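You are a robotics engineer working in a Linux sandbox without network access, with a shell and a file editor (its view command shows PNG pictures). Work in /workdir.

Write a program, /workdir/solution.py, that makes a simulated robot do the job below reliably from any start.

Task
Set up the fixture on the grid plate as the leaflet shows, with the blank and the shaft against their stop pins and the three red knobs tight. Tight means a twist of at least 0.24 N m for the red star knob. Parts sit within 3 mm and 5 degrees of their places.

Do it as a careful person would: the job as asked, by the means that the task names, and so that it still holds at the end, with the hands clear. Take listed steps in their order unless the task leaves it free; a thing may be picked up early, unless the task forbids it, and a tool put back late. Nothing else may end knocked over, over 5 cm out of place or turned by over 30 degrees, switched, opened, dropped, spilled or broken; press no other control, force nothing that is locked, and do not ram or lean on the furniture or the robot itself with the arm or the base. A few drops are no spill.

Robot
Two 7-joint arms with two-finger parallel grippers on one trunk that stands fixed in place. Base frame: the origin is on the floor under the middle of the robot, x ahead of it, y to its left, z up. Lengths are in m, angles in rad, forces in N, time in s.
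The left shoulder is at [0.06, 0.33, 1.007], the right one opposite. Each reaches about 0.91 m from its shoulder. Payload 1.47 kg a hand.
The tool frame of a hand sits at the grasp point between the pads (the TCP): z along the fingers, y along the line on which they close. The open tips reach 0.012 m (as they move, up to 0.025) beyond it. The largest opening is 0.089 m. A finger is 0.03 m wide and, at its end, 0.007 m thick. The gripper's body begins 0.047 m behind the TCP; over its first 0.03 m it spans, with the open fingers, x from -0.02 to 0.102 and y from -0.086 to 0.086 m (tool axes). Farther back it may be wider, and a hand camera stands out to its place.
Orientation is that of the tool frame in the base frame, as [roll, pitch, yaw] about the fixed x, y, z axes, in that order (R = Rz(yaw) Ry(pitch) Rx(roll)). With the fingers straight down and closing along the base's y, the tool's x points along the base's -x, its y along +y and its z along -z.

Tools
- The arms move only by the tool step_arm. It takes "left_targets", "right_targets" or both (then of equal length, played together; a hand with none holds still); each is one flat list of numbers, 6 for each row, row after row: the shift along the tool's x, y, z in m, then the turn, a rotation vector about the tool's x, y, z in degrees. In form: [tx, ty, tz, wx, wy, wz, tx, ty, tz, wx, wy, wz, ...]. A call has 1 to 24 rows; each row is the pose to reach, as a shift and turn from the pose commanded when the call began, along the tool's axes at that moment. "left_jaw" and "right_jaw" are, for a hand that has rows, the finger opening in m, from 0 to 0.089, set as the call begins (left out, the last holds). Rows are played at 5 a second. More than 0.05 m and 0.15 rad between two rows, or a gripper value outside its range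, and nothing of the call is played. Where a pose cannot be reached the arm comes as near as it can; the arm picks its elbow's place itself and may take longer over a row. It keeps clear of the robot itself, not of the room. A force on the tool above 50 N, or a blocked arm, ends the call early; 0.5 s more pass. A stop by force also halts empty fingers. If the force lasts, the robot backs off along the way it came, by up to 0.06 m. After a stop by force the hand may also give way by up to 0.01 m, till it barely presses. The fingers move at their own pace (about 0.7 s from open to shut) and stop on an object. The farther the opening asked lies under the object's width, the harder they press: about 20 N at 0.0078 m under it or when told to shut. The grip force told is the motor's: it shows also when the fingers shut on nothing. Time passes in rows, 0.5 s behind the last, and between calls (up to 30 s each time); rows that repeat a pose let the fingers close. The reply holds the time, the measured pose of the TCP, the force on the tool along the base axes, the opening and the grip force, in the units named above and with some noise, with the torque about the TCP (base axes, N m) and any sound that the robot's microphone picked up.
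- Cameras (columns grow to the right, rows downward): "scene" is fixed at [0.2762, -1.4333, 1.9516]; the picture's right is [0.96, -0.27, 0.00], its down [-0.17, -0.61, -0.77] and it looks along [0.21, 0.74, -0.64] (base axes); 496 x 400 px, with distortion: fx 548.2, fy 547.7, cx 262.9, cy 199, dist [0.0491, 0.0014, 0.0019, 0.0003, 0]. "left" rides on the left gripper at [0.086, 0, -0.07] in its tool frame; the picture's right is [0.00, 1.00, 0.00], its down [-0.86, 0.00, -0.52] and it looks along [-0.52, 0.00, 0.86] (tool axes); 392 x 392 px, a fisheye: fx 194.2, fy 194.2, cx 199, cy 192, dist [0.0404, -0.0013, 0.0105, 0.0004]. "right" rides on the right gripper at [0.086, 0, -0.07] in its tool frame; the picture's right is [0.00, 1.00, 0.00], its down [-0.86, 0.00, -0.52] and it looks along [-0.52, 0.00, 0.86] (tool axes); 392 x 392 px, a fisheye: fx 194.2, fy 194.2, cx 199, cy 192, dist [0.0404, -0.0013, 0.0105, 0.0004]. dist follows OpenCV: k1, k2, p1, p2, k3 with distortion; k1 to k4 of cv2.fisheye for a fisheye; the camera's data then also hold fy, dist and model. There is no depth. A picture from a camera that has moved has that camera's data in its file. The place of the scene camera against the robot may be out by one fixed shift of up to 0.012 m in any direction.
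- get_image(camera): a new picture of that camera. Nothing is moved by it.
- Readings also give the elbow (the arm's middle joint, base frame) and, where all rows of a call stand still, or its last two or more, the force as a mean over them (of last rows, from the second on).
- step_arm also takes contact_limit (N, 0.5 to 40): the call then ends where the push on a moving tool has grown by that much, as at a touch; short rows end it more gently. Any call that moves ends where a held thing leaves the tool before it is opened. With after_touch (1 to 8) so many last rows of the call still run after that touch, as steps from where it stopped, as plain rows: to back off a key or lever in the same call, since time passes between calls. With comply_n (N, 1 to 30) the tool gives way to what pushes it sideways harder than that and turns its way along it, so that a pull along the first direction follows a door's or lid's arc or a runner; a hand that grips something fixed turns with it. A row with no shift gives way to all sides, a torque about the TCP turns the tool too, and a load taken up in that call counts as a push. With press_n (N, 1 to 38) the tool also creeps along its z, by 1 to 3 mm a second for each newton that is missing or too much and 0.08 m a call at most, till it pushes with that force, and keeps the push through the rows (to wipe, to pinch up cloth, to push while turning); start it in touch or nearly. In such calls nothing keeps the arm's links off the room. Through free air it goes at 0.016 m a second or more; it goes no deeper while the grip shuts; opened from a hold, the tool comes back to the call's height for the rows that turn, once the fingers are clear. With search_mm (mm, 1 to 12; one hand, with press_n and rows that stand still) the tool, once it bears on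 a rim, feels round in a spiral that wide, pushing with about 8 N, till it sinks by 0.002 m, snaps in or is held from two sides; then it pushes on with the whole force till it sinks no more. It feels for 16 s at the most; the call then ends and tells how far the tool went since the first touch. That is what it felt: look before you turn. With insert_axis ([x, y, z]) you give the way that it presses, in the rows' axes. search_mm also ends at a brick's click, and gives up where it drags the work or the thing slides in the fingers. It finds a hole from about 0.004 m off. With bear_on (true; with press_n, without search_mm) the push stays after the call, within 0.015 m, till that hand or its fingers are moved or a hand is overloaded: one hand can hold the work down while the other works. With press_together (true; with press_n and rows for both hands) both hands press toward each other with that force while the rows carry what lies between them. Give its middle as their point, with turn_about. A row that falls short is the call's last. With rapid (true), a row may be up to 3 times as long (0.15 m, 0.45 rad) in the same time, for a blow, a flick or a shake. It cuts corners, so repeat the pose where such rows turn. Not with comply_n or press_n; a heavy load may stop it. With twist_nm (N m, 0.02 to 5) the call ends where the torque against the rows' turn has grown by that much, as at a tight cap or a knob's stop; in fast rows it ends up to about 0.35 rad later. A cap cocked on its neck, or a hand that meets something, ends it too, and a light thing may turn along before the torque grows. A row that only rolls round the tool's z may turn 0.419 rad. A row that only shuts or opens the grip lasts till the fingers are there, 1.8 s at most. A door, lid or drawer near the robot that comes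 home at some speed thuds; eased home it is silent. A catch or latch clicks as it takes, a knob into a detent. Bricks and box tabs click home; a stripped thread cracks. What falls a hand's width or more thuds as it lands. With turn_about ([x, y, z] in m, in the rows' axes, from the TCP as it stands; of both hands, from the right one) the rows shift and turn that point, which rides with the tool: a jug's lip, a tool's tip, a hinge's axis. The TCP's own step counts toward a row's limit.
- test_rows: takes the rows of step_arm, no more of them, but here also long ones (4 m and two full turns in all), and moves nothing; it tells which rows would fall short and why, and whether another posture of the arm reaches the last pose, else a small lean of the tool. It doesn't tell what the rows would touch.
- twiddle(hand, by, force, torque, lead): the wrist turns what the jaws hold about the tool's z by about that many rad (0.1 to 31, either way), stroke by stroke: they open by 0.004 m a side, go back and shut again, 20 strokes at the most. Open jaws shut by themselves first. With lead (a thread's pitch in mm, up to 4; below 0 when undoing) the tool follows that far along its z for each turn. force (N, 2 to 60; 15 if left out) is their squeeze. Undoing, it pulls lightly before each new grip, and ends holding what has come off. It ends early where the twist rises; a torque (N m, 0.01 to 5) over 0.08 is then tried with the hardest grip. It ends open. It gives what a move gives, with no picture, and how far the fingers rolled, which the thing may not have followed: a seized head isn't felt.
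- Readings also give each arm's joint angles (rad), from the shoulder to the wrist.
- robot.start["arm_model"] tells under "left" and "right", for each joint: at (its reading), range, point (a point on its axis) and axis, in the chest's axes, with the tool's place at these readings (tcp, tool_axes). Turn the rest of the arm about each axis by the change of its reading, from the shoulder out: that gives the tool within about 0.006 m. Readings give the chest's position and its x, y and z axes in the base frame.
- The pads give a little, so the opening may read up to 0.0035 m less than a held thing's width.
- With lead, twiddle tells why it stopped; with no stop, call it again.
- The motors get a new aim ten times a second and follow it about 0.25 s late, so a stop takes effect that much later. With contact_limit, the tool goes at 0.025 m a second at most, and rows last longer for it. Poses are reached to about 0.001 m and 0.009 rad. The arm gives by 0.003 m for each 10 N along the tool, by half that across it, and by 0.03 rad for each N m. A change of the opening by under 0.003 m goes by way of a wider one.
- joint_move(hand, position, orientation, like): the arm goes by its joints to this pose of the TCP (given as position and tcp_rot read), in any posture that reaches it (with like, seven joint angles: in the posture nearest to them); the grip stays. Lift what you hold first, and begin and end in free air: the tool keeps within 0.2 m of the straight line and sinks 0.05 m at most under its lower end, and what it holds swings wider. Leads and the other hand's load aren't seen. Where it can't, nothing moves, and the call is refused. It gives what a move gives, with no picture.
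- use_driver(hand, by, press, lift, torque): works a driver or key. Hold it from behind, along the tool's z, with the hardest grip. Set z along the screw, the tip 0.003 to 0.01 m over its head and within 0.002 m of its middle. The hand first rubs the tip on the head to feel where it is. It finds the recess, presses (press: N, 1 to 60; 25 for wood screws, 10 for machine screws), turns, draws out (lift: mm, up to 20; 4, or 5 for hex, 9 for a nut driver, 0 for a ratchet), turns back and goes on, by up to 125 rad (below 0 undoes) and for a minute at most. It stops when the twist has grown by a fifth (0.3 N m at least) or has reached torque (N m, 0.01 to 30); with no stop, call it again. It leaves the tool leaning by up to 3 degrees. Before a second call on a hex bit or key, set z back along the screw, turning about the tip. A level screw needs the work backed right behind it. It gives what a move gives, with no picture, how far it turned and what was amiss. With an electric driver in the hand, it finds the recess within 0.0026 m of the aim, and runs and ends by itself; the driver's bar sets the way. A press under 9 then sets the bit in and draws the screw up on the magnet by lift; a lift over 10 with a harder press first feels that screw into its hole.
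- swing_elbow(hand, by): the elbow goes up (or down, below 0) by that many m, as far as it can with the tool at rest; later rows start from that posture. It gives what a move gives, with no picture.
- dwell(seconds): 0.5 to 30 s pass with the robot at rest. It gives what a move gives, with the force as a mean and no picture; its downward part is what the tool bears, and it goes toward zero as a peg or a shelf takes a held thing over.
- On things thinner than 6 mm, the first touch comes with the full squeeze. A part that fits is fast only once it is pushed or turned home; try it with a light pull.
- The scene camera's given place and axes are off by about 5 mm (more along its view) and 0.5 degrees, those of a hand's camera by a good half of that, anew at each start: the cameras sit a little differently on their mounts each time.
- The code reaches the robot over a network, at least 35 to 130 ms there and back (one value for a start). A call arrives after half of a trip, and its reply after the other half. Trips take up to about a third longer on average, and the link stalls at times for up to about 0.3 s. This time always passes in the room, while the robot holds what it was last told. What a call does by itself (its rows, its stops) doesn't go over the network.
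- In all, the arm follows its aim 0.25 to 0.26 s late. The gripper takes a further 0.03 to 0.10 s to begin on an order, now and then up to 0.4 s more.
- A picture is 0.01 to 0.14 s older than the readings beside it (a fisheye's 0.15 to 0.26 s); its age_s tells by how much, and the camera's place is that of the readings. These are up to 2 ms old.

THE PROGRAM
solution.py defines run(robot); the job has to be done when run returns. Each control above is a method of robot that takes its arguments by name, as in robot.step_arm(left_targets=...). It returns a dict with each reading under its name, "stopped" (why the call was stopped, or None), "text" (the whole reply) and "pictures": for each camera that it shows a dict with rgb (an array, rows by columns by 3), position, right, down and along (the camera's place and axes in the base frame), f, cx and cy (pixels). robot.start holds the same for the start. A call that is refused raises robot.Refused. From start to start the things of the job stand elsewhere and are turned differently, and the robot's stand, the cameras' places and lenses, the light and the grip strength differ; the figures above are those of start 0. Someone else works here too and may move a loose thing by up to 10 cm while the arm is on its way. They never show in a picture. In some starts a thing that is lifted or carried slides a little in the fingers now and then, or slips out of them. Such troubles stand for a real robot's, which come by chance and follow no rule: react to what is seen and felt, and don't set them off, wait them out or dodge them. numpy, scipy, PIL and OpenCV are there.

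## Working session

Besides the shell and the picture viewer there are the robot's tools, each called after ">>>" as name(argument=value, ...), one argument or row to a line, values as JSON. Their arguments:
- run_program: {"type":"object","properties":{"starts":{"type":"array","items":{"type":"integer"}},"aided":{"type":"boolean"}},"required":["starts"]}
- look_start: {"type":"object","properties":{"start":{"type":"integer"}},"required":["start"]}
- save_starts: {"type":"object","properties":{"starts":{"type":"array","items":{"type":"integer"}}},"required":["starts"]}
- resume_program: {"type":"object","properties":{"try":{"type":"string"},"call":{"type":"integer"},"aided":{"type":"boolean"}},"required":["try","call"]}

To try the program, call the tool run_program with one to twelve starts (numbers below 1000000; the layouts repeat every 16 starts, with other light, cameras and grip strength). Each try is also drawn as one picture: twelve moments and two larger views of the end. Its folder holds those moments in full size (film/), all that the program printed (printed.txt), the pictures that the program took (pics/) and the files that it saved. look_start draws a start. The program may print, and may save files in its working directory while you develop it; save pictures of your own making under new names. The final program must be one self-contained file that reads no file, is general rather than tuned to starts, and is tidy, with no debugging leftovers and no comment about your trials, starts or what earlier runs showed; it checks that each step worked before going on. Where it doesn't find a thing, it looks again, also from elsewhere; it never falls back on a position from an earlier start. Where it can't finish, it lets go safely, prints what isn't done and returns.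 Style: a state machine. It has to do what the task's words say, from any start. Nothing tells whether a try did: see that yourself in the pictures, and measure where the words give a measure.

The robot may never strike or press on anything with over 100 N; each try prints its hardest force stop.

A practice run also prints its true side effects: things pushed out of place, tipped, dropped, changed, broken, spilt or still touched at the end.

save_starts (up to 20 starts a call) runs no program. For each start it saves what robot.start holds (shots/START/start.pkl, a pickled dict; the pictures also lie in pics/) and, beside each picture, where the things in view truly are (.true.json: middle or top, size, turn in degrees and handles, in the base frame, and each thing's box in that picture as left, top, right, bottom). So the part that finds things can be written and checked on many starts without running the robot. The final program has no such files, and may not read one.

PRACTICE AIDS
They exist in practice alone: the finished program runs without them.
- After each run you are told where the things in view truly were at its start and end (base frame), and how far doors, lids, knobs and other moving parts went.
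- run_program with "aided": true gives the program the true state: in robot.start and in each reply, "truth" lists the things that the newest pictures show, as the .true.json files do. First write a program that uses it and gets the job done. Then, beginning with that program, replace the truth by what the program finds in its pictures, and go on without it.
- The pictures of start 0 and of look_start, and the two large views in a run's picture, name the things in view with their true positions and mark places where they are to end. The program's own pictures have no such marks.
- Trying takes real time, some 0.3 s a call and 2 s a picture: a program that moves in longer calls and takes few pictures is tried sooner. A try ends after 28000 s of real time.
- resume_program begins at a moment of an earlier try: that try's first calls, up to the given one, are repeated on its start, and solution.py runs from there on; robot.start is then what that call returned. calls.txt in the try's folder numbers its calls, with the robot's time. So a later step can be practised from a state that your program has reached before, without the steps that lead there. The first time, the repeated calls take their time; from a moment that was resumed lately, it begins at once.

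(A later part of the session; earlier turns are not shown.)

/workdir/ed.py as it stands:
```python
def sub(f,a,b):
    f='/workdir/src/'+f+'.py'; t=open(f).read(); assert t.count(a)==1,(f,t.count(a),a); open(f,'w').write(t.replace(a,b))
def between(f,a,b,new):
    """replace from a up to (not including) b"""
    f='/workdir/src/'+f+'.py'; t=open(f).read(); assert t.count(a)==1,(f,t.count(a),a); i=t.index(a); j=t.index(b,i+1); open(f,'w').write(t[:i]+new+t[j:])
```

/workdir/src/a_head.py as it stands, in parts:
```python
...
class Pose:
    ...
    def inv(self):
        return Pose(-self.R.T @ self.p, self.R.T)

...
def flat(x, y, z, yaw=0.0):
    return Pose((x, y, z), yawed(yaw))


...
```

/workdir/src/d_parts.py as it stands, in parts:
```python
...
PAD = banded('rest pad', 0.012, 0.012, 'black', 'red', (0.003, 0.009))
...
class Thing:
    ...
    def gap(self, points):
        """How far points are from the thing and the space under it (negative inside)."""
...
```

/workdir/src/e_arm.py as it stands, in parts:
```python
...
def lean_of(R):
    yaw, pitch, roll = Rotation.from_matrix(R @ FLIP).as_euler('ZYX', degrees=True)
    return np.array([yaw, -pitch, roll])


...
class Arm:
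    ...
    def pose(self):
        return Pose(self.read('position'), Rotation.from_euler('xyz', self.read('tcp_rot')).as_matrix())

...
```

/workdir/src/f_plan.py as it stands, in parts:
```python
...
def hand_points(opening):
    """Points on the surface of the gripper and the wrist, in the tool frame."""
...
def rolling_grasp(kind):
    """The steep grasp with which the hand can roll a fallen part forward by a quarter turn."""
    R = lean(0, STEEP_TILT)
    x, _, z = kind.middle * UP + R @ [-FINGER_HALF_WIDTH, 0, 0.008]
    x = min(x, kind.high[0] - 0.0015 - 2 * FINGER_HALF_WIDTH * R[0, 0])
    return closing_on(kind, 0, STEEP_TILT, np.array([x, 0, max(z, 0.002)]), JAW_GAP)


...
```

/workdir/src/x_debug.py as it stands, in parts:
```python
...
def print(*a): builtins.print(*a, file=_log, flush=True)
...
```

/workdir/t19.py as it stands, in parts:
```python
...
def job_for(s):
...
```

>>> run_program(
  starts=[1,6,9,10,2,3],
  aided=true,
)

```text
start 1: the program ran to its end; ended at 6757 s after 4139 calls; force stops 0; side effects: fixture shaft on the floor; picture: runs/022_start1/film.png
truly, at the start (base frame, m): red-banded rest pad middle [0.572, 0.358, 0.76], turned -74.0 degrees; red-banded rest pad middle [0.586, 0.309, 0.76], turned -74.0 degrees; red-banded rest pad middle [0.6, 0.26, 0.76], turned -74.0 degrees; blue-banded stop pin middle [0.614, 0.211, 0.768], turned -74.0 degrees; blue-banded stop pin middle [0.628, 0.162, 0.768], turned -74.0 degrees; blue-banded stop pin middle [0.627, 0.374, 0.768], turned -74.0 degrees; blue-banded stop pin middle [0.642, 0.325, 0.768], turned -74.0 degrees; yellow-banded heel post middle [0.656, 0.276, 0.778], turned -74.0 degrees; yellow-banded heel post middle [0.67, 0.227, 0.778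], turned -74.0 degrees; yellow-banded heel post middle [0.684, 0.178, 0.778], turned -74.0 degrees; black vee block middle [0.697, 0.35, 0.768], turned -74.0 degrees; black vee block middle [0.73, 0.235, 0.768], turned -74.0 degrees; square aluminium blank middle [0.814, -0.283, 0.758], turned -91.0 degrees; turned aluminium shaft middle [0.744, -0.516, 0.763], turned -121.0 degrees; steel strap clamp middle [0.555, -0.204, 0.746], turned -104.0 degrees; steel strap clamp middle [0.627, -0.319, 0.746], turned -122.0 degrees
truly, at the end (base frame, m): red-banded rest pad middle [0.75, 0.01, 0.762], turned -88.0 degrees; red-banded rest pad middle [0.69, 0.01, 0.762], turned -88.0 degrees; blue-banded stop pin middle [0.81, -0.11, 0.77], turned -160.0 degrees; blue-banded stop pin middle [0.596, -0.082, 0.748], turned -7.0 degrees; blue-banded stop pin middle [0.75, 0.041, 0.771], turned -101.0 degrees; blue-banded stop pin middle [0.69, 0.04, 0.77], turned -140.0 degrees; yellow-banded heel post middle [0.81, 0.01, 0.78], turned -70.0 degrees; yellow-banded heel post middle [0.63, 0.01, 0.78], turned -64.0 degrees; yellow-banded heel post middle [0.72, -0.17, 0.78], turned -25.0 degrees; black vee block middle [0.75, -0.11, 0.77], turned -90.0 degrees; black vee block middle [0.69, -0.11, 0.77], turned -90.0 degrees; square aluminium blank middle [0.723, 0.005, 0.792], turned -89.0 degrees; steel strap clamp middle [0.783, 0.01, 0.816], turned 0.0 degrees; steel strap clamp middle [0.56, -0.082, 0.746], turned -105.0 degrees; steel strap clamp middle [0.659, 0.011, 0.816], turned -179.0 degrees; red star knob middle [0.72, -0.14, 0.833], turned -122.0 degrees
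DDDD1046 plan p pin there is no way to take hold of it
1349 pick p pin the fingers met something on the way dow
1380 pick p pin the fingers met something on the way dow
1411 pick p pin the fingers met something on the way dow
1443 pick p pin the fingers met something on the way dow
GIVE UP the stop pin at row 2, column 2
DDDDD2203 plan shaft there is no way to take hold of it
2491 plan shaft there is no way to take hold of it
2724 plan shaft there is no way to take hold of it
2979 plan shaft there is no way to take hold of it
3233 plan shaft there is no way to take hold of it
GIVE UP the shaft at row 0, column -1
D3715 check clamp it does not sit in its place
4117 check clamp it does not sit in its place
4569 check clamp it does not sit in its place
GIVE UP the strap clamp at row 0, column -2
D5040 pick clamp the fingers did not close on it
DDDleft 2 ['the shaft at row 0, column -1', 'the strap clamp at row 0, column -2'] twists [0.35, 0.34, 0.31]

start 6: the program ran to its end; ended at 3613 s after 2179 calls; force stops 0; side effects: none; picture: runs/022_start6/film.png
truly, at the start (base frame, m): red-banded rest pad middle [0.578, 0.305, 0.76], turned -63.0 degrees; red-banded rest pad middle [0.6, 0.259, 0.76], turned -63.0 degrees; red-banded rest pad middle [0.623, 0.213, 0.76], turned -63.0 degrees; blue-banded stop pin middle [0.646, 0.168, 0.768], turned -63.0 degrees; blue-banded stop pin middle [0.669, 0.122, 0.768], turned -63.0 degrees; blue-banded stop pin middle [0.629, 0.331, 0.768], turned -63.0 degrees; blue-banded stop pin middle [0.652, 0.285, 0.768], turned -63.0 degrees; yellow-banded heel post middle [0.675, 0.239, 0.778], turned -63.0 degrees; yellow-banded heel post middle [0.698, 0.194, 0.778], turned -63.0 degrees; yellow-banded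 heel post middle [0.721, 0.148, 0.778], turned -63.0 degrees; black vee block middle [0.702, 0.32, 0.768], turned -63.0 degrees; black vee block middle [0.756, 0.213, 0.768], turned -63.0 degrees; square aluminium blank middle [0.876, -0.327, 0.758], turned -115.0 degrees; turned aluminium shaft middle [0.814, -0.489, 0.763], turned -97.0 degrees; steel strap clamp middle [0.544, -0.313, 0.746], turned -101.0 degrees; steel strap clamp middle [0.656, -0.316, 0.746], turned -92.0 degrees
truly, at the end (base frame, m): red-banded rest pad middle [0.75, 0.01, 0.762], turned -150.0 degrees; red-banded rest pad middle [0.69, 0.01, 0.762], turned 87.0 degrees; red-banded rest pad middle [0.72, -0.02, 0.762], turned 12.0 degrees; blue-banded stop pin middle [0.78, -0.02, 0.77], turned 10.0 degrees; blue-banded stop pin middle [0.81, -0.11, 0.77], turned 157.0 degrees; blue-banded stop pin middle [0.69, 0.041, 0.77], turned 5.0 degrees; blue-banded stop pin middle [0.75, 0.04, 0.77], turned -127.0 degrees; yellow-banded heel post middle [0.81, 0.01, 0.78], turned -83.0 degrees; yellow-banded heel post middle [0.63, 0.01, 0.78], turned -70.0 degrees; yellow-banded heel post middle [0.72, -0.17, 0.78], turned -22.0 degrees; black vee block middle [0.75, -0.11, 0.77], turned -90.0 degrees; black vee block middle [0.69, -0.11, 0.77], turned -90.0 degrees; square aluminium blank middle [0.722, 0.005, 0.792], turned -90.0 degrees; turned aluminium shaft middle [0.732, -0.11, 0.795], turned -90.0 degrees; steel strap clamp middle [0.719, -0.142, 0.816], turned -89.0 degrees; steel strap clamp middle [0.659, 0.01, 0.816], turned -180.0 degrees
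DDDDDDD1720 pick  post the fingers did not close on it
DDleft 0 [] twists [0.35, 0.34, 0.31]

start 9: the program ran to its end; ended at 1739 s after 1062 calls; force stops 2, the hardest at 52 N; side effects: none; picture: runs/022_start9/film.png
truly, at the start (base frame, m): red-banded rest pad middle [0.573, 0.313, 0.76], turned -75.0 degrees; red-banded rest pad middle [0.586, 0.264, 0.76], turned -75.0 degrees; red-banded rest pad middle [0.599, 0.215, 0.76], turned -75.0 degrees; blue-banded stop pin middle [0.612, 0.165, 0.768], turned -75.0 degrees; blue-banded stop pin middle [0.626, 0.116, 0.768], turned -75.0 degrees; blue-banded stop pin middle [0.629, 0.328, 0.768], turned -75.0 degrees; blue-banded stop pin middle [0.642, 0.279, 0.768], turned -75.0 degrees; yellow-banded heel post middle [0.655, 0.23, 0.778], turned -75.0 degrees; yellow-banded heel post middle [0.668, 0.18, 0.778], turned -75.0 degrees; yellow-banded heel post middle [0.682, 0.131, 0.778], turned -75.0 degrees; black vee block middle [0.698, 0.303, 0.768], turned -75.0 degrees; black vee block middle [0.729, 0.187, 0.768], turned -75.0 degrees; square aluminium blank middle [0.846, -0.337, 0.758], turned -76.0 degrees; turned aluminium shaft middle [0.826, -0.515, 0.763], turned -73.0 degrees; steel strap clamp middle [0.579, -0.259, 0.746], turned -79.0 degrees; steel strap clamp middle [0.634, -0.289, 0.746], turned -92.0 degrees
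truly, at the end (base frame, m): red-banded rest pad middle [0.747, 0.011, 0.774], turned 138.0 degrees; red-banded rest pad middle [0.69, 0.01, 0.762], turned -80.0 degrees; red-banded rest pad middle [0.72, -0.02, 0.762], turned -101.0 degrees; blue-banded stop pin middle [0.811, -0.11, 0.77], turned -101.0 degrees; blue-banded stop pin middle [0.78, -0.02, 0.77], turned -40.0 degrees; blue-banded stop pin middle [0.69, 0.04, 0.77], turned -160.0 degrees; blue-banded stop pin middle [0.75, 0.04, 0.77], turned -141.0 degrees; yellow-banded heel post middle [0.63, 0.01, 0.78], turned -90.0 degrees; yellow-banded heel post middle [0.81, 0.01, 0.78], turned -60.0 degrees; yellow-banded heel post middle [0.72, -0.17, 0.78], turned -14.0 degrees; black vee block middle [0.75, -0.11, 0.77], turned -90.0 degrees; black vee block middle [0.69, -0.11, 0.77], turned -90.0 degrees; square aluminium blank middle [0.573, -0.088, 0.758], turned 1.0 degrees; turned aluminium shaft middle [0.733, -0.11, 0.795], turned -90.0 degrees; steel strap clamp middle [0.567, -0.086, 0.782], turned -75.0 degrees; steel strap clamp middle [0.634, -0.289, 0.746], turned -92.0 degrees
D126 pick t pad the fingers met something on the way dow
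153 pick t pad the fingers met something on the way dow
180 pick t pad the fingers met something on the way dow
207 pick t pad the fingers met something on the way dow
234 pick t pad the fingers met something on the way dow
GIVE UP the rest pad at row 1, column 3
DDDDD1135 lay_blank blank it met something on the way down
1205 lay_blank blank it met something on the way down
1277 lay_blank blank it met something on the way down
1352 lay_blank blank it met something on the way down
1426 lay_blank blank it met something on the way down
GIVE UP the blank at row 0, column 3
D1677 check clamp it does not sit in its place
1721 set_down clamp the left arm did not get through: stoppe
1729 set_down clamp the left arm did not get through: stoppe
GIVE UP the strap clamp at row 2, column 3
left 6 ['the strap clamp at row 2, column 3', 'the strap clamp at row 0, column -2'] twists [0.0, 0.0, 0.0]

start 10: the program ran to its end; ended at 4496 s after 2850 calls; force stops 0; side effects: fixture shaft on the floor; picture: runs/022_start10/film.png
truly, at the start (base frame, m): red-banded rest pad middle [0.62, 0.357, 0.76], turned -74.0 degrees; red-banded rest pad middle [0.634, 0.308, 0.76], turned -74.0 degrees; red-banded rest pad middle [0.648, 0.259, 0.76], turned -74.0 degrees; blue-banded stop pin middle [0.662, 0.21, 0.768], turned -74.0 degrees; blue-banded stop pin middle [0.676, 0.161, 0.768], turned -74.0 degrees; blue-banded stop pin middle [0.676, 0.373, 0.768], turned -74.0 degrees; blue-banded stop pin middle [0.69, 0.324, 0.768], turned -74.0 degrees; yellow-banded heel post middle [0.704, 0.275, 0.778], turned -74.0 degrees; yellow-banded heel post middle [0.718, 0.226, 0.778], turned -74.0 degrees; yellow-banded heel post middle [0.732, 0.177, 0.778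], turned -74.0 degrees; black vee block middle [0.745, 0.349, 0.768], turned -74.0 degrees; black vee block middle [0.778, 0.234, 0.768], turned -74.0 degrees; square aluminium blank middle [0.876, -0.316, 0.758], turned -73.0 degrees; turned aluminium shaft middle [0.758, -0.514, 0.763], turned -116.0 degrees; steel strap clamp middle [0.584, -0.293, 0.746], turned -92.0 degrees; steel strap clamp middle [0.652, -0.333, 0.746], turned -87.0 degrees
truly, at the end (base frame, m): blue-banded stop pin middle [0.781, -0.02, 0.771], turned -56.0 degrees; blue-banded stop pin middle [0.81, -0.11, 0.77], turned -105.0 degrees; blue-banded stop pin middle [0.75, 0.041, 0.771], turned -146.0 degrees; blue-banded stop pin middle [0.69, 0.04, 0.77], turned -75.0 degrees; yellow-banded heel post middle [0.81, 0.01, 0.78], turned -70.0 degrees; yellow-banded heel post middle [0.63, 0.01, 0.78], turned -92.0 degrees; yellow-banded heel post middle [0.72, -0.17, 0.78], turned 119.0 degrees; black vee block middle [0.75, -0.11, 0.77], turned -90.0 degrees; black vee block middle [0.69, -0.11, 0.77], turned 90.0 degrees; square aluminium blank middle [0.723, 0.005, 0.792], turned -89.0 degrees; steel strap clamp middle [0.72, -0.142, 0.812], turned -90.0 degrees; steel strap clamp middle [0.783, 0.01, 0.816], turned 0.0 degrees; steel strap clamp middle [0.658, 0.011, 0.816], turned -178.0 degrees; red star knob middle [0.78, 0.01, 0.833], turned -20.0 degrees; red star knob middle [0.72, -0.14, 0.831], turned 26.0 degrees; red star knob middle [0.66, 0.01, 0.833], turned -26.0 degrees
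DDD343 carry t pad it slipped out of the fingers
D660 carry p pin it slipped out of the fingers
799 pick p pin the fingers do not hold it
DDDD1592 pick shaft the fingers do not hold it
D1765 plan shaft there is no way to take hold of it
2036 plan shaft there is no way to take hold of it
2065 plan shaft there is no way to take hold of it
2344 plan shaft there is no way to take hold of it
GIVE UP the shaft at row 0, column -1
2480 carry clamp it slipped out of the fingers
DD4019 tighten  knob it is not tight
left 2 ['the shaft at row 0, column -1', 'the strap clamp at row 0, column -2'] twists [0.34, 0.44, 0.3]

start 2: the program ran to its end; ended at 4097 s after 2740 calls; force stops 11, the hardest at 62 N; side effects: rest pad2 on the floor; picture: runs/022_start2/film.png
truly, at the start (base frame, m): red-banded rest pad middle [0.607, 0.324, 0.76], turned -68.0 degrees; red-banded rest pad middle [0.626, 0.277, 0.76], turned -68.0 degrees; red-banded rest pad middle [0.645, 0.229, 0.76], turned -68.0 degrees; blue-banded stop pin middle [0.663, 0.182, 0.768], turned -68.0 degrees; blue-banded stop pin middle [0.682, 0.135, 0.768], turned -68.0 degrees; blue-banded stop pin middle [0.661, 0.346, 0.768], turned -68.0 degrees; blue-banded stop pin middle [0.679, 0.298, 0.768], turned -68.0 degrees; yellow-banded heel post middle [0.698, 0.251, 0.778], turned -68.0 degrees; yellow-banded heel post middle [0.717, 0.203, 0.778], turned -68.0 degrees; yellow-banded heel post middle [0.736, 0.156, 0.778], turned -68.0 degrees; black vee block middle [0.732, 0.329, 0.768], turned -68.0 degrees; black vee block middle [0.776, 0.217, 0.768], turned -68.0 degrees; square aluminium blank middle [0.833, -0.274, 0.758], turned -72.0 degrees; turned aluminium shaft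 middle [0.785, -0.483, 0.763], turned -94.0 degrees; steel strap clamp middle [0.574, -0.336, 0.746], turned -107.0 degrees; steel strap clamp middle [0.637, -0.338, 0.746], turned -92.0 degrees
truly, at the end (base frame, m): red-banded rest pad middle [0.75, 0.01, 0.762], turned -80.0 degrees; red-banded rest pad middle [0.69, 0.01, 0.762], turned -51.0 degrees; blue-banded stop pin middle [0.78, -0.02, 0.77], turned -35.0 degrees; blue-banded stop pin middle [0.81, -0.11, 0.77], turned -81.0 degrees; blue-banded stop pin middle [0.75, 0.04, 0.77], turned -146.0 degrees; blue-banded stop pin middle [0.69, 0.04, 0.77], turned -150.0 degrees; yellow-banded heel post middle [0.81, 0.01, 0.78], turned -57.0 degrees; yellow-banded heel post middle [0.59, 0.007, 0.749], turned 2.0 degrees; yellow-banded heel post middle [0.72, -0.17, 0.78], turned -29.0 degrees; black vee block middle [0.547, -0.065, 0.762], turned 40.0 degrees; black vee block middle [0.563, -0.031, 0.75], turned -44.0 degrees; square aluminium blank middle [0.833, -0.274, 0.758], turned -72.0 degrees; turned aluminium shaft middle [0.785, -0.483, 0.763], turned -94.0 degrees; steel strap clamp middle [0.574, -0.336, 0.746], turned -107.0 degrees; steel strap clamp middle [0.637, -0.338, 0.746], turned -92.0 degrees; steel strap clamp middle [0.688, -0.307, 0.746], turned -98.0 degrees
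D420 carry t pad it found no way there; nothing moved
687 search t pad it is nowhere to be seen
924 search t pad it is nowhere to be seen
1151 search t pad it is nowhere to be seen
1408 search t pad it is nowhere to be seen
1654 carry t pad the fingers do not hold it
1860 search t pad it is nowhere to be seen
2097 search t pad it is nowhere to be seen
2335 search t pad it is nowhere to be seen
GIVE UP the rest pad at row 0, column 2
DDDD3013 pick  post the fingers met something on the way dow
3211 pick  post the fingers met something on the way dow
3412 pick  post the fingers met something on the way dow
3639 pick  post the fingers met something on the way dow
3861 pick  post the fingers met something on the way dow
GIVE UP the heel post at row -3, column 3
3999 set_down block the right arm did not get through: stopp
4012 set_down block the right arm did not get through: stopp
4021 set_down block the right arm did not get through: stopp
4029 set_down block the right arm did not get through: stopp
4037 set_down block the right arm did not get through: stopp
4046 set_down block the right arm did not get through: stopp
4054 set_down block the right arm did not get through: stopp
4062 set_down block the right arm did not get through: stopp
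4070 set_down block the right arm did not get through: stopp
4079 set_down block the right arm did not get through: stopp
4087 set_down block the right arm did not get through: stopp
GIVE UP the vee block at row 1, column -1
left 10 ['the vee block at row 1, column -1', 'the vee block at row -1, column -1'] twists [0.0, 0.0, 0.0]

start 3: the program ran to its end; ended at 3781 s after 2327 calls; force stops 0; side effects: none; picture: runs/022_start3/film.png
truly, at the start (base frame, m): red-banded rest pad middle [0.685, 0.346, 0.76], turned -110.0 degrees; red-banded rest pad middle [0.668, 0.298, 0.76], turned -110.0 degrees; red-banded rest pad middle [0.651, 0.25, 0.76], turned -110.0 degrees; blue-banded stop pin middle [0.634, 0.202, 0.768], turned -110.0 degrees; blue-banded stop pin middle [0.617, 0.154, 0.768], turned -110.0 degrees; blue-banded stop pin middle [0.74, 0.327, 0.768], turned -110.0 degrees; blue-banded stop pin middle [0.723, 0.279, 0.768], turned -110.0 degrees; yellow-banded heel post middle [0.706, 0.231, 0.778], turned -110.0 degrees; yellow-banded heel post middle [0.688, 0.183, 0.778], turned -110.0 degrees; yellow-banded heel post middle [0.671, 0.135, 0.778], turned -110.0 degrees; black vee block middle [0.782, 0.267, 0.768], turned -110.0 degrees; black vee block middle [0.742, 0.154, 0.768], turned -110.0 degrees; square aluminium blank middle [0.829, -0.346, 0.758], turned -81.0 degrees; turned aluminium shaft middle [0.76, -0.531, 0.763], turned -78.0 degrees; steel strap clamp middle [0.542, -0.277, 0.746], turned -95.0 degrees; steel strap clamp middle [0.652, -0.31, 0.746], turned -84.0 degrees
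truly, at the end (base frame, m): red-banded rest pad middle [0.72, -0.02, 0.762], turned 152.0 degrees; blue-banded stop pin middle [0.781, -0.02, 0.77], turned -34.0 degrees; blue-banded stop pin middle [0.81, -0.11, 0.77], turned -129.0 degrees; blue-banded stop pin middle [0.75, 0.04, 0.77], turned -175.0 degrees; blue-banded stop pin middle [0.69, 0.041, 0.771], turned 79.0 degrees; yellow-banded heel post middle [0.81, 0.01, 0.78], turned -110.0 degrees; yellow-banded heel post middle [0.63, 0.01, 0.78], turned -120.0 degrees; yellow-banded heel post middle [0.72, -0.17, 0.78], turned -106.0 degrees; black vee block middle [0.69, -0.11, 0.77], turned -90.0 degrees; black vee block middle [0.75, -0.11, 0.77], turned -90.0 degrees; square aluminium blank middle [0.723, 0.005, 0.792], turned -91.0 degrees; turned aluminium shaft middle [0.733, -0.11, 0.795], turned -90.0 degrees; steel strap clamp middle [0.782, 0.01, 0.816], turned 0.0 degrees; steel strap clamp middle [0.659, 0.011, 0.816], turned 180.0 degrees; steel strap clamp middle [0.719, -0.142, 0.816], turned -90.0 degrees; red star knob middle [0.72, -0.14, 0.833], turned 170.0 degrees
DDDDDDDDDDD3198 pick  knob the fingers did not close on it
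left 0 [] twists [0.34, 0.32, 0.33]
```

```bash
cd /workdir
du -sh runs/022*; cat > lg2 <<'E'
#!/bin/bash
# lg2 RUN FROM TO : condensed log between two patterns
grep -v '^  #' /workdir/runs/$1*/log.txt | sed -n "/$2/,/$3/p" | grep -v '^== \(choose\|appro\|pick\|carry\|insert\|release\|check\|recover\|search\|accept\|set_down\|plan\)\|^offset\|^in hand' | sed 's/np.float64//g; s/truth - seen/T/; s/Trouble with the .*: /!! /' | cut -c1-150
E
chmod +x lg2; ./lg2 022_start9 'DROP rest' 'GIVE UP' | head -40
```

```text
908M	runs/022_start1
387M	runs/022_start10
682M	runs/022_start2
319M	runs/022_start3
313M	runs/022_start6
146M	runs/022_start9
DROP rest pad [0.7233 0.0609 0.8644]
!! drop.
maybe [0.7473 0.0104 0.7665] 0.86 [0.81 0.93 0.  ]
close [((0.87), 2, 0), ((0.86), 2, 0), ((0.78), 2, 3), ((0.77), 2, 4), ((0.76), 0, 0), ((0.69), 0, 3)] [0.82 0.94 0.  ]
maybe [0.6712 0.136  0.778 ] 0.59 [0.57 1.   0.12]
FOUND rest pad 2 [0.7473 0.0104 0.7665] 0 0 0.87
T [-0.3  0.6  0.8] tilt 180 180 yaw 138.0 0.0
plan 3.09 set_down right [70. 66. -0.] [  0. -24.   0.] 0.024 [0.7473 0.0104 0.762 ] [ 0.5554 -0.08    0.7519]
refit [-0.451  -0.4286  0.    ] 0.0 0.81 0.88
!! the fingers met something on the way down.
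maybe [0.7472 0.0102 0.7665] 0.86 [0.81 0.93 0.  ]
close [((0.86), 2, 0), ((0.86), 2, 0), ((0.79), 2, 2), ((0.79), 2, 2), ((0.78), 0, 0), ((0.78), 2, 3)] [0.81 0.93 0.  ]
maybe [ 0.624  -0.1162  0.78  ] 0.43 [0.29 0.87 0.  ]
FOUND rest pad 2 [0.7472 0.0102 0.7665] 0 0 0.86
T [-0.2  0.8  0.8] tilt 180 180 yaw 138.0 0.0
plan 5.21 set_down right [70. 66. -0.] [  0. -24.   0.] 0.024 [0.7472 0.0102 0.762 ] [ 0.5554 -0.08    0.7519]
refit [-0.3077 -0.4455  0.    ] 0.0 0.77 0.86
!! the fingers met something on the way down.
maybe [0.7471 0.0103 0.7665] 0.87 [0.83 0.93 0.  ]
close [((0.87), 2, 0), ((0.87), 2, 0), ((0.81), 2, 3), ((0.8), 2, 3), ((0.8), 2, 3), ((0.77), 0, 0)] [0.83 0.94 0.  ]
maybe [ 0.6225 -0.114   0.78  ] 0.39 [0.25 0.88 0.  ]
FOUND rest pad 2 [0.7471 0.0102 0.7665] 0 0 0.87
T [-0.1  0.8  0.8] tilt 180 180 yaw 138.0 0.0
plan 7.24 set_down right [70. 66. -0.] [  0. -24.   0.] 0.024 [0.7471 0.0102 0.762 ] [ 0.5554 -0.08    0.7519]
refit [-0.064  -0.1933  0.    ] 0.0 0.75 0.85
!! the fingers met something on the way down.
maybe [0.7471 0.0103 0.7665] 0.85 [0.78 0.94 0.  ]
close [((0.85), 2, 0), ((0.85), 2, 0), ((0.79), 2, 2), ((0.78), 2, 2), ((0.77), 0, 0), ((0.7), 0, 1)] [0.79 0.94 0.  ]
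maybe [ 0.623  -0.1148  0.78  ] 0.42 [0.28 0.9  0.  ]
FOUND rest pad 2 [0.7471 0.0103 0.7665] 0 0 0.85
T [-0.1  0.7  0.8] tilt 180 180 yaw 138.0 0.0
plan 9.25 set_down right [70. 66. -0.] [  0. -24.   0.] 0.024 [0.7471 0.0103 0.762 ] [ 0.5554 -0.08    0.7519]
refit [-0.1034 -0.1886  0.    ] 0.0 0.81 0.88
!! the fingers met something on the way down.
maybe [0.747  0.0104 0.7665] 0.85 [0.81 0.92 0.  ]
close [((0.85), 2, 0), ((0.85), 2, 0), ((0.78), 2, 2), ((0.78), 2, 2), ((0.77), 0, 0), ((0.69), 0, 1)] [0.8  0.92 0.  ]
maybe [ 0.6234 -0.115   0.78  ] 0.39 [0.25 0.86 0.  ]
FOUND rest pad 2 [0.747  0.0104 0.7665] 0 0 0.85
T [0.1 0.6 0.8] tilt 180 180 yaw 138.0 0.0
plan 11.36 set_down right [70. 66. -0.] [  0. -24.   0.] 0.024 [0.747  0.0104 0.762 ] [ 0.5554 -0.08    0.7519]
```

```bash
cd /workdir && df -h . | tail -1; ls runs/022_start1 | head -30 | tr '\n' ' '; sed -n '/plan 3.09 set_down/,/== search/p' runs/022_start9/log.txt | cut -c1-220 | head -20; cat > q.py <<'E'
from t20 import *
w=PAD.fallen[1]; gr=rolling_grasp(w); print(gr.tool.p,lean_of(gr.tool.R),gr.open)
T=flat(0.7473,0.0104,0.762,70)*gr.tool; print(T.p)
pts=T(hand_points(round(gr.open,3))); J=job_for(9)
for t in J.furniture:
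    g_=t.gap(pts); print(t.kind.name,t.pose.p,g_.min().round(4),T.inv()(pts[g_.argmin()]))
E
python3 q.py
```

```text
/dev/vda        252G  5.0G   77G   7% /
calls.txt film film.png log.txt pics pics00.pkl pics01.pkl pics02.pkl pics03.pkl pics04.pkl pics05.pkl pics06.pkl pics07.pkl pics08.pkl pics09.pkl pics10.pkl pics11.pkl pics12.pkl pics13.pkl pics14.pkl pics15.pkl pics16.pkl pics17.pkl pics18.pkl pics19.pkl pics20.pkl pics21.pkl pics22.pkl pics23.pkl pics24.pkl plan 3.09 set_down right [70. 66. -0.] [  0. -24.   0.] 0.024 [0.7473 0.0104 0.762 ] [ 0.5554 -0.08    0.7519]
== approach the rest pad at row 1, column 3
  #60 115.0 step l n15 [0.6083, 0.5294, 0.9873] [10.0, 12.1, -0.2] F[0.1, 0.0, 0.1] T[0.02, 0.01, 0.03] o0.0887 g0.1 q[-0.3, 0.2, -0.1, 1.8, 0.1, 0.9, -0.2]   
  #61 115.8 join l n0 [0.6103, 0.5302, 0.987] [10.0, 12.0, -0.1] F[-0.5, 0.1, 0.2] T[0.0, -0.01, 0.0] o0.0887 g0.0 q[-0.3, 0.2, -0.1, 1.8, 0.1, 0.9, -0.2]   
  #62 120.8 step r n22 [0.7378, -0.0063, 0.877] [70.5, 62.4, -0.0] F[-0.6, 1.2, 0.4] T[-0.01, 0.0, 0.03] o0.0545 g0.0 q[-0.3, 1.0, 0.8, 1.5, 0.8, 0.4, -1.8] {'right_jaw': 0.054}  
  #63 122.1 step r n4 [0.7406, -0.0067, 0.8766] [69.1, 66.1, 0.6] F[0.2, 0.3, 0.2] T[0.0, 0.01, 0.06] o0.0545 g0.0 q[-0.3, 1.0, 0.9, 1.5, 0.8, 0.4, -1.9] {'right_jaw': 0.054}  
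  #64 123.9 step r n6 [0.7412, -0.0063, 0.8375] [70.7, 65.9, -0.6] F[-0.1, 0.1, -0.1] T[0.04, 0.0, -0.02] o0.0545 g0.0 q[-0.3, 1.1, 0.9, 1.4, 0.8, 0.4, -2.0]   
  #65 pic 19 right
refit [-0.451  -0.4286  0.    ] 0.0 0.81 0.88
== pick the rest pad at row 1, column 3
  #66 125.1 step r n3 [0.7413, -0.0075, 0.823] [69.8, 66.0, 0.4] F[-0.5, 0.3, -0.9] T[-0.03, -0.02, 0.01] o0.0341 g0.0 q[-0.3, 1.2, 0.9, 1.4, 0.8, 0.4, -2.0] {'right_jaw': 0.034}  
  #67 126.9 step r n7 [0.7409, -0.0066, 0.8038] [69.9, 65.8, 0.2] F[-1.2, -0.9, 2.2] T[-0.35, 0.01, -0.14] o0.0341 g0.1 q[-0.3, 1.2, 0.9, 1.4, 0.8, 0.4, -2.0] {'contact_limit': 5} STOP 4: touch 
Trouble with the rest pad at row 1, column 3: the fingers met something on the way down.
== recover the rest pad at row 1, column 3
  #68 127.9 step r n2 [0.7409, -0.0067, 0.804] [70.1, 65.8, -0.1] F[-0.5, 0.1, 0.6] T[-0.12, 0.05, -0.03] o0.0341 g0.1 q[-0.3, 1.2, 0.9, 1.4, 0.8, 0.4, -2.0] {'right_jaw': 0.0341}  
  #69 131.6 step r n10 [0.7408, -0.007, 0.875] [70.0, 66.0, -0.0] F[0.4, -0.9, 0.4] T[0.04, 0.02, 0.0] o0.0341 g0.0 q[-0.3, 1.1, 0.9, 1.5, 0.8, 0.4, -1.9] {'contact_limit': 15}  
== search the rest pad at row 1, column 3
[-0.018  0.     0.026] [ 0. 66.  0.] 0.034
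[ 0.741 -0.007  0.788]
bench [ 0.72 -0.08  0.74] 0.0242 [-0.015  0.017  0.024]
plate [ 0.72 -0.08  0.74] 0.0022 [-0.015  0.017  0.024]
plate clamp [ 0.72 -0.24  0.74] 0.0411 [-0.06   0.069 -0.18 ]
plate clamp [0.72 0.08 0.74] 0.0434 [ 0.011 -0.024  0.024]
stud [0.78  0.01  0.762] 0.0029 [0.015 0.024 0.024]
stud [ 0.72  -0.14   0.762] 0.001 [-0.042  0.03  -0.123]
stud [0.66  0.01  0.762] 0.0267 [ 0.015 -0.056 -0.039]
rack [0.655 0.23  0.74 ] 0.0954 [ 0.015 -0.024  0.024]
cradle [ 0.826 -0.515  0.74 ] 0.2084 [-0.06  0.11 -0.3 ]
```

```bash
cd /workdir && ./lg2 022_start2 'DROP rest' 'nowhere' | grep -v '^maybe\|^close' | head -40; grep -n -B14 -A14 'found no way' runs/022_start2/log.txt | cut -c1-200 | head -50
```

```text
DROP rest pad [0.6705 0.1432 0.864 ]
!! drop.
FOUND rest pad 0 [0.7866 0.1925 0.7829] 0 10 0.68
T [-159.4   84.8  -16.3] tilt 0 10 yaw -68.0 -0.1
plan 4.47 set_down left [-57.  53. -16.] [-45.  55.   0.] 0.024 [0.7856 0.1923 0.777 ] [ 0.56   -0.0794  0.752 ]
refit [0.0953 0.2372 0.    ] 0.0 0.63 0.78
width 0.0213 [ 0.9052 -0.0165  0.4804]
WOUND [0.583, 0.398, 0.129, 1.888, 2.777, 0.105, -2.871]
!! it found no way there; nothing moved.
T [189.1  89.6 -99.4] tilt 0 0 yaw -80.0 -45.1
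down [ 0.8549  0.3878 16.2856]
!! it is nowhere to be seen.
DROP rest pad [0.6251 0.2777 0.8632]
!! drop.
FOUND rest pad 0 [0.6273 0.2698 0.778 ] 0 0 0.91
T [-0.3  0.2  0.7] tilt 0 0 yaw -51.0 0.0
plan 0.8 insert left [-10.   8.  -0.] [-10.   8.   0.] 0.024 [0.6273 0.2698 0.772 ] [0.6903 0.0103 0.762 ]
refit [-0.1694  0.1659  0.    ] 0.0 1.0 1.0
width 0.0241 [-0.7714 -0.0264 -0.9116]
T [ 0.1 -0.4  0.6] tilt 1 0 yaw -51.0 -9.9
sink [-0.0309 -0.2756  0.098 ]
placed [-0.1649 -0.0325  0.    ] 0.61
plan 0.19 insert right [32. 25.  0.] [20. 25.  0.] 0.016 [0.6825 0.1348 0.76  ] [ 0.81  -0.11   0.762]
refit [ 0.3447 -0.0786  0.    ] 0.0 1.0 1.0
width 0.0153 [ 0.1401 -0.5201 -0.235 ]
T [-0.7 -0.8  0.9] tilt 1 0 yaw -80.0 20.0
sink [ 0.8194 -0.0418  0.0146]
placed [ 0.0457 -0.1548  0.    ] 0.75
plan 0.65 insert right [42. 45.  0.] [70. 45.  0.] 0.016 [0.6637 0.1822 0.76  ] [ 0.7802 -0.02    0.762 ]
refit [ 0.2637 -0.5336  0.    ] 0.0 0.54 0.72
width 0.0161 [-0.0508  0.1319  0.6758]
T [ 0.  -0.   1.3] tilt 1 1 yaw -40.0 69.7
sink [-0.1311  0.0157  8.0216]
searched [-1.3311 -0.2843 -1.3784]
placed [-0.8352 -0.1905  0.    ] 0.83
plan 0.48 insert left [ 2. 35.  0.] [-70.  35.  -0.] 0.016 [0.661  0.3459 0.76  ] [0.7503 0.0401 0.762 ]
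refit [-2.0156 -0.0614  0.    ] 0.0 0.68 0.81
width 0.0161 [-0.0704 -0.4606  0.2787]
DROP stop pin [0.6609 0.3451 0.794 ]
!! drop.
339-refit [0.0953 0.2372 0.    ] 0.0 0.63 0.78
340-== pick the rest pad at row 0, column 2
341-  #261 402.6 step l n3 [0.7843, 0.2089, 0.8399] [-56.9, 52.6, -16.3] F[0.0, -0.4, -0.3] T[-0.04, 0.01, 0.01] o0.0341 g0.0 q[-0.3, 1.1, 0.5, 1.1, 0.6, 1.0, -1.6] {'left_jaw': 0.034}  
342-  #262 405.2 step l n7 [0.7844, 0.2084, 0.807] [-56.4, 52.6, -16.4] F[-0.1, 0.3, -0.2] T[0.02, -0.03, -0.01] o0.0341 g0.1 q[-0.3, 1.1, 0.5, 1.1, 0.6, 1.0, -1.6] {'contact_limit': 5}  
343-  #263 406.4 step l n3 [0.7844, 0.2086, 0.8036] [-56.4, 52.6, -16.4] F[0.0, 0.0, 0.9] T[0.01, -0.04, 0.0] o0.0341 g0.1 q[-0.3, 1.2, 0.5, 1.1, 0.6, 1.0, -1.6]   
344-  #264 407.7 step l n3 [0.7839, 0.2097, 0.8051] [-56.4, 52.6, -16.4] F[-0.2, -0.3, -0.3] T[-0.01, 0.03, 0.01] o0.0341 g0.1 q[-0.3, 1.2, 0.5, 1.1, 0.6, 1.0, -1.6]   
345-  #265 408.9 step l n3 [0.7855, 0.2094, 0.805] [-56.4, 52.6, -16.4] F[-0.1, 1.3, 0.1] T[0.01, 0.0, -0.01] o0.0341 g0.1 q[-0.3, 1.2, 0.5, 1.1, 0.6, 1.0, -1.6]   
346-  #266 410.3 step l n2 [0.7854, 0.209, 0.8056] [-56.4, 52.6, -16.4] F[-0.8, -1.2, 1.1] T[0.0, -0.04, 0.04] o0.0213 g28.8 q[-0.3, 1.2, 0.5, 1.1, 0.6, 1.0, -1.6] {'left_jaw': 0.0}  
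347-width 0.0213 [ 0.9052 -0.0165  0.4804]
348-  #267 411.8 step l n4 [0.7859, 0.21, 0.8241] [-56.4, 52.6, -16.4] F[-0.5, -0.3, -3.4] T[-0.01, -0.03, -0.01] o0.0204 g27.8 q[-0.3, 1.1, 0.5, 1.1, 0.6, 1.0, -1.6]   
349-== carry the rest pad at row 0, column 2
350-  #268 415.9 step l n17 [0.5505, -0.0692, 0.8906] [-45.5, 55.0, 0.5] F[0.4, 0.0, -3.0] T[-0.05, -0.04, -0.02] o0.02 g27.8 q[0.6, 0.4, 0.1, 1.9, 2.8, 0.1, -2.9]   
351-WOUND [0.583, 0.398, 0.129, 1.888, 2.777, 0.105, -2.871]
352-  #269 420.4 step l n18 [0.6078, 0.5306, 0.9881] [9.9, 12.4, 0.3] F[0.4, 0.5, -1.8] T[0.0, -0.12, 0.0] o0.02 g27.8 q[-0.5, 1.1, 1.2, 0.4, 2.0, -1.6, -3.1]   
353:Trouble with the rest pad at row 0, column 2: it found no way there; nothing moved.
354-== recover the rest pad at row 0, column 2
355-  #270 421.8 step l n8 [0.6075, 0.5304, 0.9911] [9.9, 12.5, 0.3] F[-0.1, -0.6, -3.3] T[0.0, -0.08, 0.01] o0.02 g27.9 q[-0.6, 1.1, 1.4, 0.5, 1.9, -1.6, -3.0] {'contact_limit': 12}  ['left hand out 
356-== carry the rest pad at row 0, column 2
357-  #271 426.6 step l n20 [0.5446, -0.0679, 0.8974] [-44.6, 55.1, -0.5] F[0.1, -0.3, -3.4] T[-0.01, -0.01, 0.02] o0.02 g27.7 q[-0.3, 0.9, 1.3, 2.2, 0.8, -0.7, -1.3]   
358-  #272 428.1 step l n4 [0.5497, -0.0683, 0.8908] [-45.3, 55.0, 0.3] F[-0.6, 0.1, -2.9] T[-0.01, -0.02, -0.02] o0.02 g27.8 q[-0.2, 0.9, 1.2, 2.2, 0.8, -0.7, -1.3]   
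359-  #273 pic 103 left
360-in hand 0.4 0.64 0.02
361-truth - seen [189.1  89.6 -99.4] tilt 0 0 yaw -80.0 -45.1
362-== set_down the rest pad at row 0, column 2
363-  #274 430.7 step l n9 [0.5507, -0.0686, 0.7971] [-45.5, 55.1, 0.5] F[0.4, -0.2, 4.8] T[0.07, 0.04, 0.01] o0.02 g28.1 q[-0.2, 1.2, 1.1, 2.1, 0.5, -0.8, -1.3]   
364-  #275 431.7 step l n2 [0.5502, -0.068, 0.7971] [-44.6, 55.4, 0.0] F[2.7, 0.0, 6.5] T[0.03, -0.06, -0.03] o0.02 g27.6 q[-0.2, 1.2, 1.1, 2.1, 0.5, -0.8, -1.3]   
365-  #276 433.0 step l n6 [0.5493, -0.0674, 0.7971] [-44.4, 55.3, -0.1] F[0.6, 0.2, -3.0] T[-0.05, -0.06, 0.0] o0.02 g28.4 q[-0.2, 1.2, 1.1, 2.1, 0.5, -0.8, -1.3] {'contact_limit': 5} STOP 3: touch 
366-down [ 0.8549  0.3878 16.2856]
367-  #277 434.2 step l n2 [0.5485, -0.0668, 0.7971] [-44.8, 54.8, -0.3] F[-0.4, -0.2, -0.5] T[-0.02, 0.0, 0.01] o0.0285 g0.1 q[-0.2, 1.1, 1.1, 2.1, 0.5, -0.8, -1.3] {'left_jaw': 0.029}  
```

```bash
cd /workdir && for s in 1 10 3 6 9; do echo "## $s"; ./lg2 022_start$s 'plan the shaft' 'no way\|accept the shaft' | grep -v '^close\|^refit\|^width\|^sits\|^push' | head -16; done; grep -h -A7 'DROP shaft' runs/022_start{1,10}/log.txt | cut -c1-120 | head -0
```

```text
## 1
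/workdir/runs/022_start1/log.txt:== plan the shaft at row 0, column -1
/workdir/runs/022_start1/log.txt:plan 2.73 lay_shaft right [-31.  15.   0.] [ 0. 15.  0.] 0.03 [ 0.7431 -0.5153  0.7478] [ 0.727  -0.1043  0.7855]
/workdir/runs/022_start1/log.txt:== approach the shaft at row 0, column -1
/workdir/runs/022_start1/log.txt:refit [ 0.7119 -0.2848  0.    ] 0.1 0.92 0.95
/workdir/runs/022_start1/log.txt:== pick the shaft at row 0, column -1
/workdir/runs/022_start1/log.txt:width 0.0304 [ 0.0573 -0.7247  0.085 ]
/workdir/runs/022_start1/log.txt:== carry the shaft at row 0, column -1
/workdir/runs/022_start1/log.txt:DROP shaft [ 0.7428 -0.515   0.8363]
/workdir/runs/022_start1/log.txt:!! drop.
/workdir/runs/022_start1/log.txt:== recover the shaft at row 0, column -1
/workdir/runs/022_start1/log.txt:== search the shaft at row 0, column -1
/workdir/runs/022_start1/log.txt:maybe [ 0.725  -0.5386  0.7573] 0.51 [0.42 0.95 0.  ]
/workdir/runs/022_start1/log.txt:maybe [ 0.7185 -0.5367  0.7548] 0.58 [0.44 0.94 0.  ]
/workdir/runs/022_start1/log.txt:close [((0.58), 0, 0), ((0.58), 0, 0), ((0.58), 0, 0), ((0.56), 0, 0), ((0.55), 0, 0), ((0.54), 0, 0)] [0.44 0.94 0. 
/workdir/runs/022_start1/log.txt:maybe [ 0.7615 -0.4695  0.7548] 0.47 [0.33 0.95 0.  ]
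/workdir/runs/022_start1/log.txt:maybe [ 0.9375 -0.2428  0.7548] 0.61 [0.47 0.97 0.  ]
## 10
plan 2.73 lay_shaft right [-27.  15.   0.] [-0. 15. -0.] 0.03 [ 0.7568 -0.5148  0.7479] [ 0.7266 -0.1048  0.7856]
!! the fingers do not hold it.
maybe [ 0.7604 -0.5167  0.7629] 0.96 [0.93 1.   0.  ]
FOUND shaft 0 [ 0.7604 -0.5167  0.7629] 153 0 0.96
T [0.6 0.7 0.1] tilt 2 0 yaw -117.0 153.0
plan 2.73 lay_shaft right [-27.  15.   0.] [-0. 15. -0.] 0.03 [ 0.7604 -0.5167  0.7479] [ 0.7266 -0.1048  0.7856]
DROP shaft [ 0.7604 -0.5154  0.8498]
!! drop.
maybe [ 0.779  -0.4676  0.7466] 0.4 [0.43 0.89 0.12]
maybe [ 0.7844 -0.4694  0.7549] 0.55 [0.41 0.93 0.  ]
maybe [ 0.7484 -0.5407  0.7517] 0.52 [0.43 0.9  0.01]
maybe [ 0.7885 -0.4636  0.7549] 0.44 [0.3  0.94 0.  ]
maybe [ 0.5861 -0.2603  0.7629] 0.37 [0.25 0.87 0.02]
maybe [ 0.8749 -0.7009  0.7516] 0.5 [0.42 1.   0.01]
maybe [ 0.7637 -0.2099  0.7629] 0.51 [0.49 1.   0.12]
maybe [ 0.7269 -0.6991  0.7629] 0.41 [0.27 1.   0.  ]
## 3
plan 2.77 lay_shaft right [13. 15.  0.] [ 0. 15. -0.] 0.03 [ 0.7592 -0.5302  0.7481] [ 0.7264 -0.1038  0.7858]
T [ 1.1  0.6 -0.6] tilt 0 0 yaw -90.0 0.2
== lay_shaft the shaft at row 0, column -1
down [ 0.8268  0.0923 -0.1003]
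== push_shaft the shaft at row 0, column -1
T [ 1.9 -0.5 -0.2] tilt 11 0 yaw -90.0 0.0
## 6
plan 2.79 lay_shaft right [-7. 25.  0.] [-0. 25. -0.] 0.03 [ 0.8121 -0.4898  0.7483] [ 0.7263 -0.1047  0.786 ]
DROP shaft [ 0.8123 -0.4898  0.8371]
!! drop.
maybe [ 0.8125 -0.4917  0.7633] 0.94 [0.9 1.  0. ]
FOUND shaft 0 [ 0.8129 -0.4913  0.7633] 173 0 0.97
T [ 1.1  0.3 -0.3] tilt 2 0 yaw -96.0 173.4
plan 2.79 lay_shaft right [-7. 25.  0.] [-0. 25. -0.] 0.03 [ 0.8129 -0.4913  0.7483] [ 0.7263 -0.1047  0.786 ]
T [ 0.6 -0.1  0. ] tilt 2 0 yaw -90.0 -0.4
== lay_shaft the shaft at row 0, column -1
down [ 0.3803 -0.8591 -1.1076]
== push_shaft the shaft at row 0, column -1
T [ 0.7  0.4 -0.3] tilt 9 0 yaw -90.0 0.0
## 9
plan 3.03 lay_shaft right [17. 35. -0.] [-0. 35.  0.] 0.03 [ 0.8255 -0.5152  0.748 ] [ 0.7269 -0.1048  0.7857]
DROP shaft [ 0.8234 -0.5147  0.8506]
!! drop.
maybe [ 0.8251 -0.5149  0.763 ] 0.91 [0.85 1.   0.  ]
FOUND shaft 0 [ 0.8249 -0.5148  0.763 ] 17 0 0.94
T [0.1 0.8 0. ] tilt 45 0 yaw -73.0 16.6
plan 3.03 lay_shaft right [17. 35. -0.] [-0. 35.  0.] 0.03 [ 0.8249 -0.5148  0.748 ] [ 0.7269 -0.1048  0.7857]
T [ 0.5 -0.1  0.2] tilt 45 0 yaw -90.0 -0.2
== lay_shaft the shaft at row 0, column -1
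down [ 0.761  -0.5497 -0.608 ]
== push_shaft the shaft at row 0, column -1
T [ 0.9  0.3 -0.2] tilt 42 0 yaw -90.0 0.0
```

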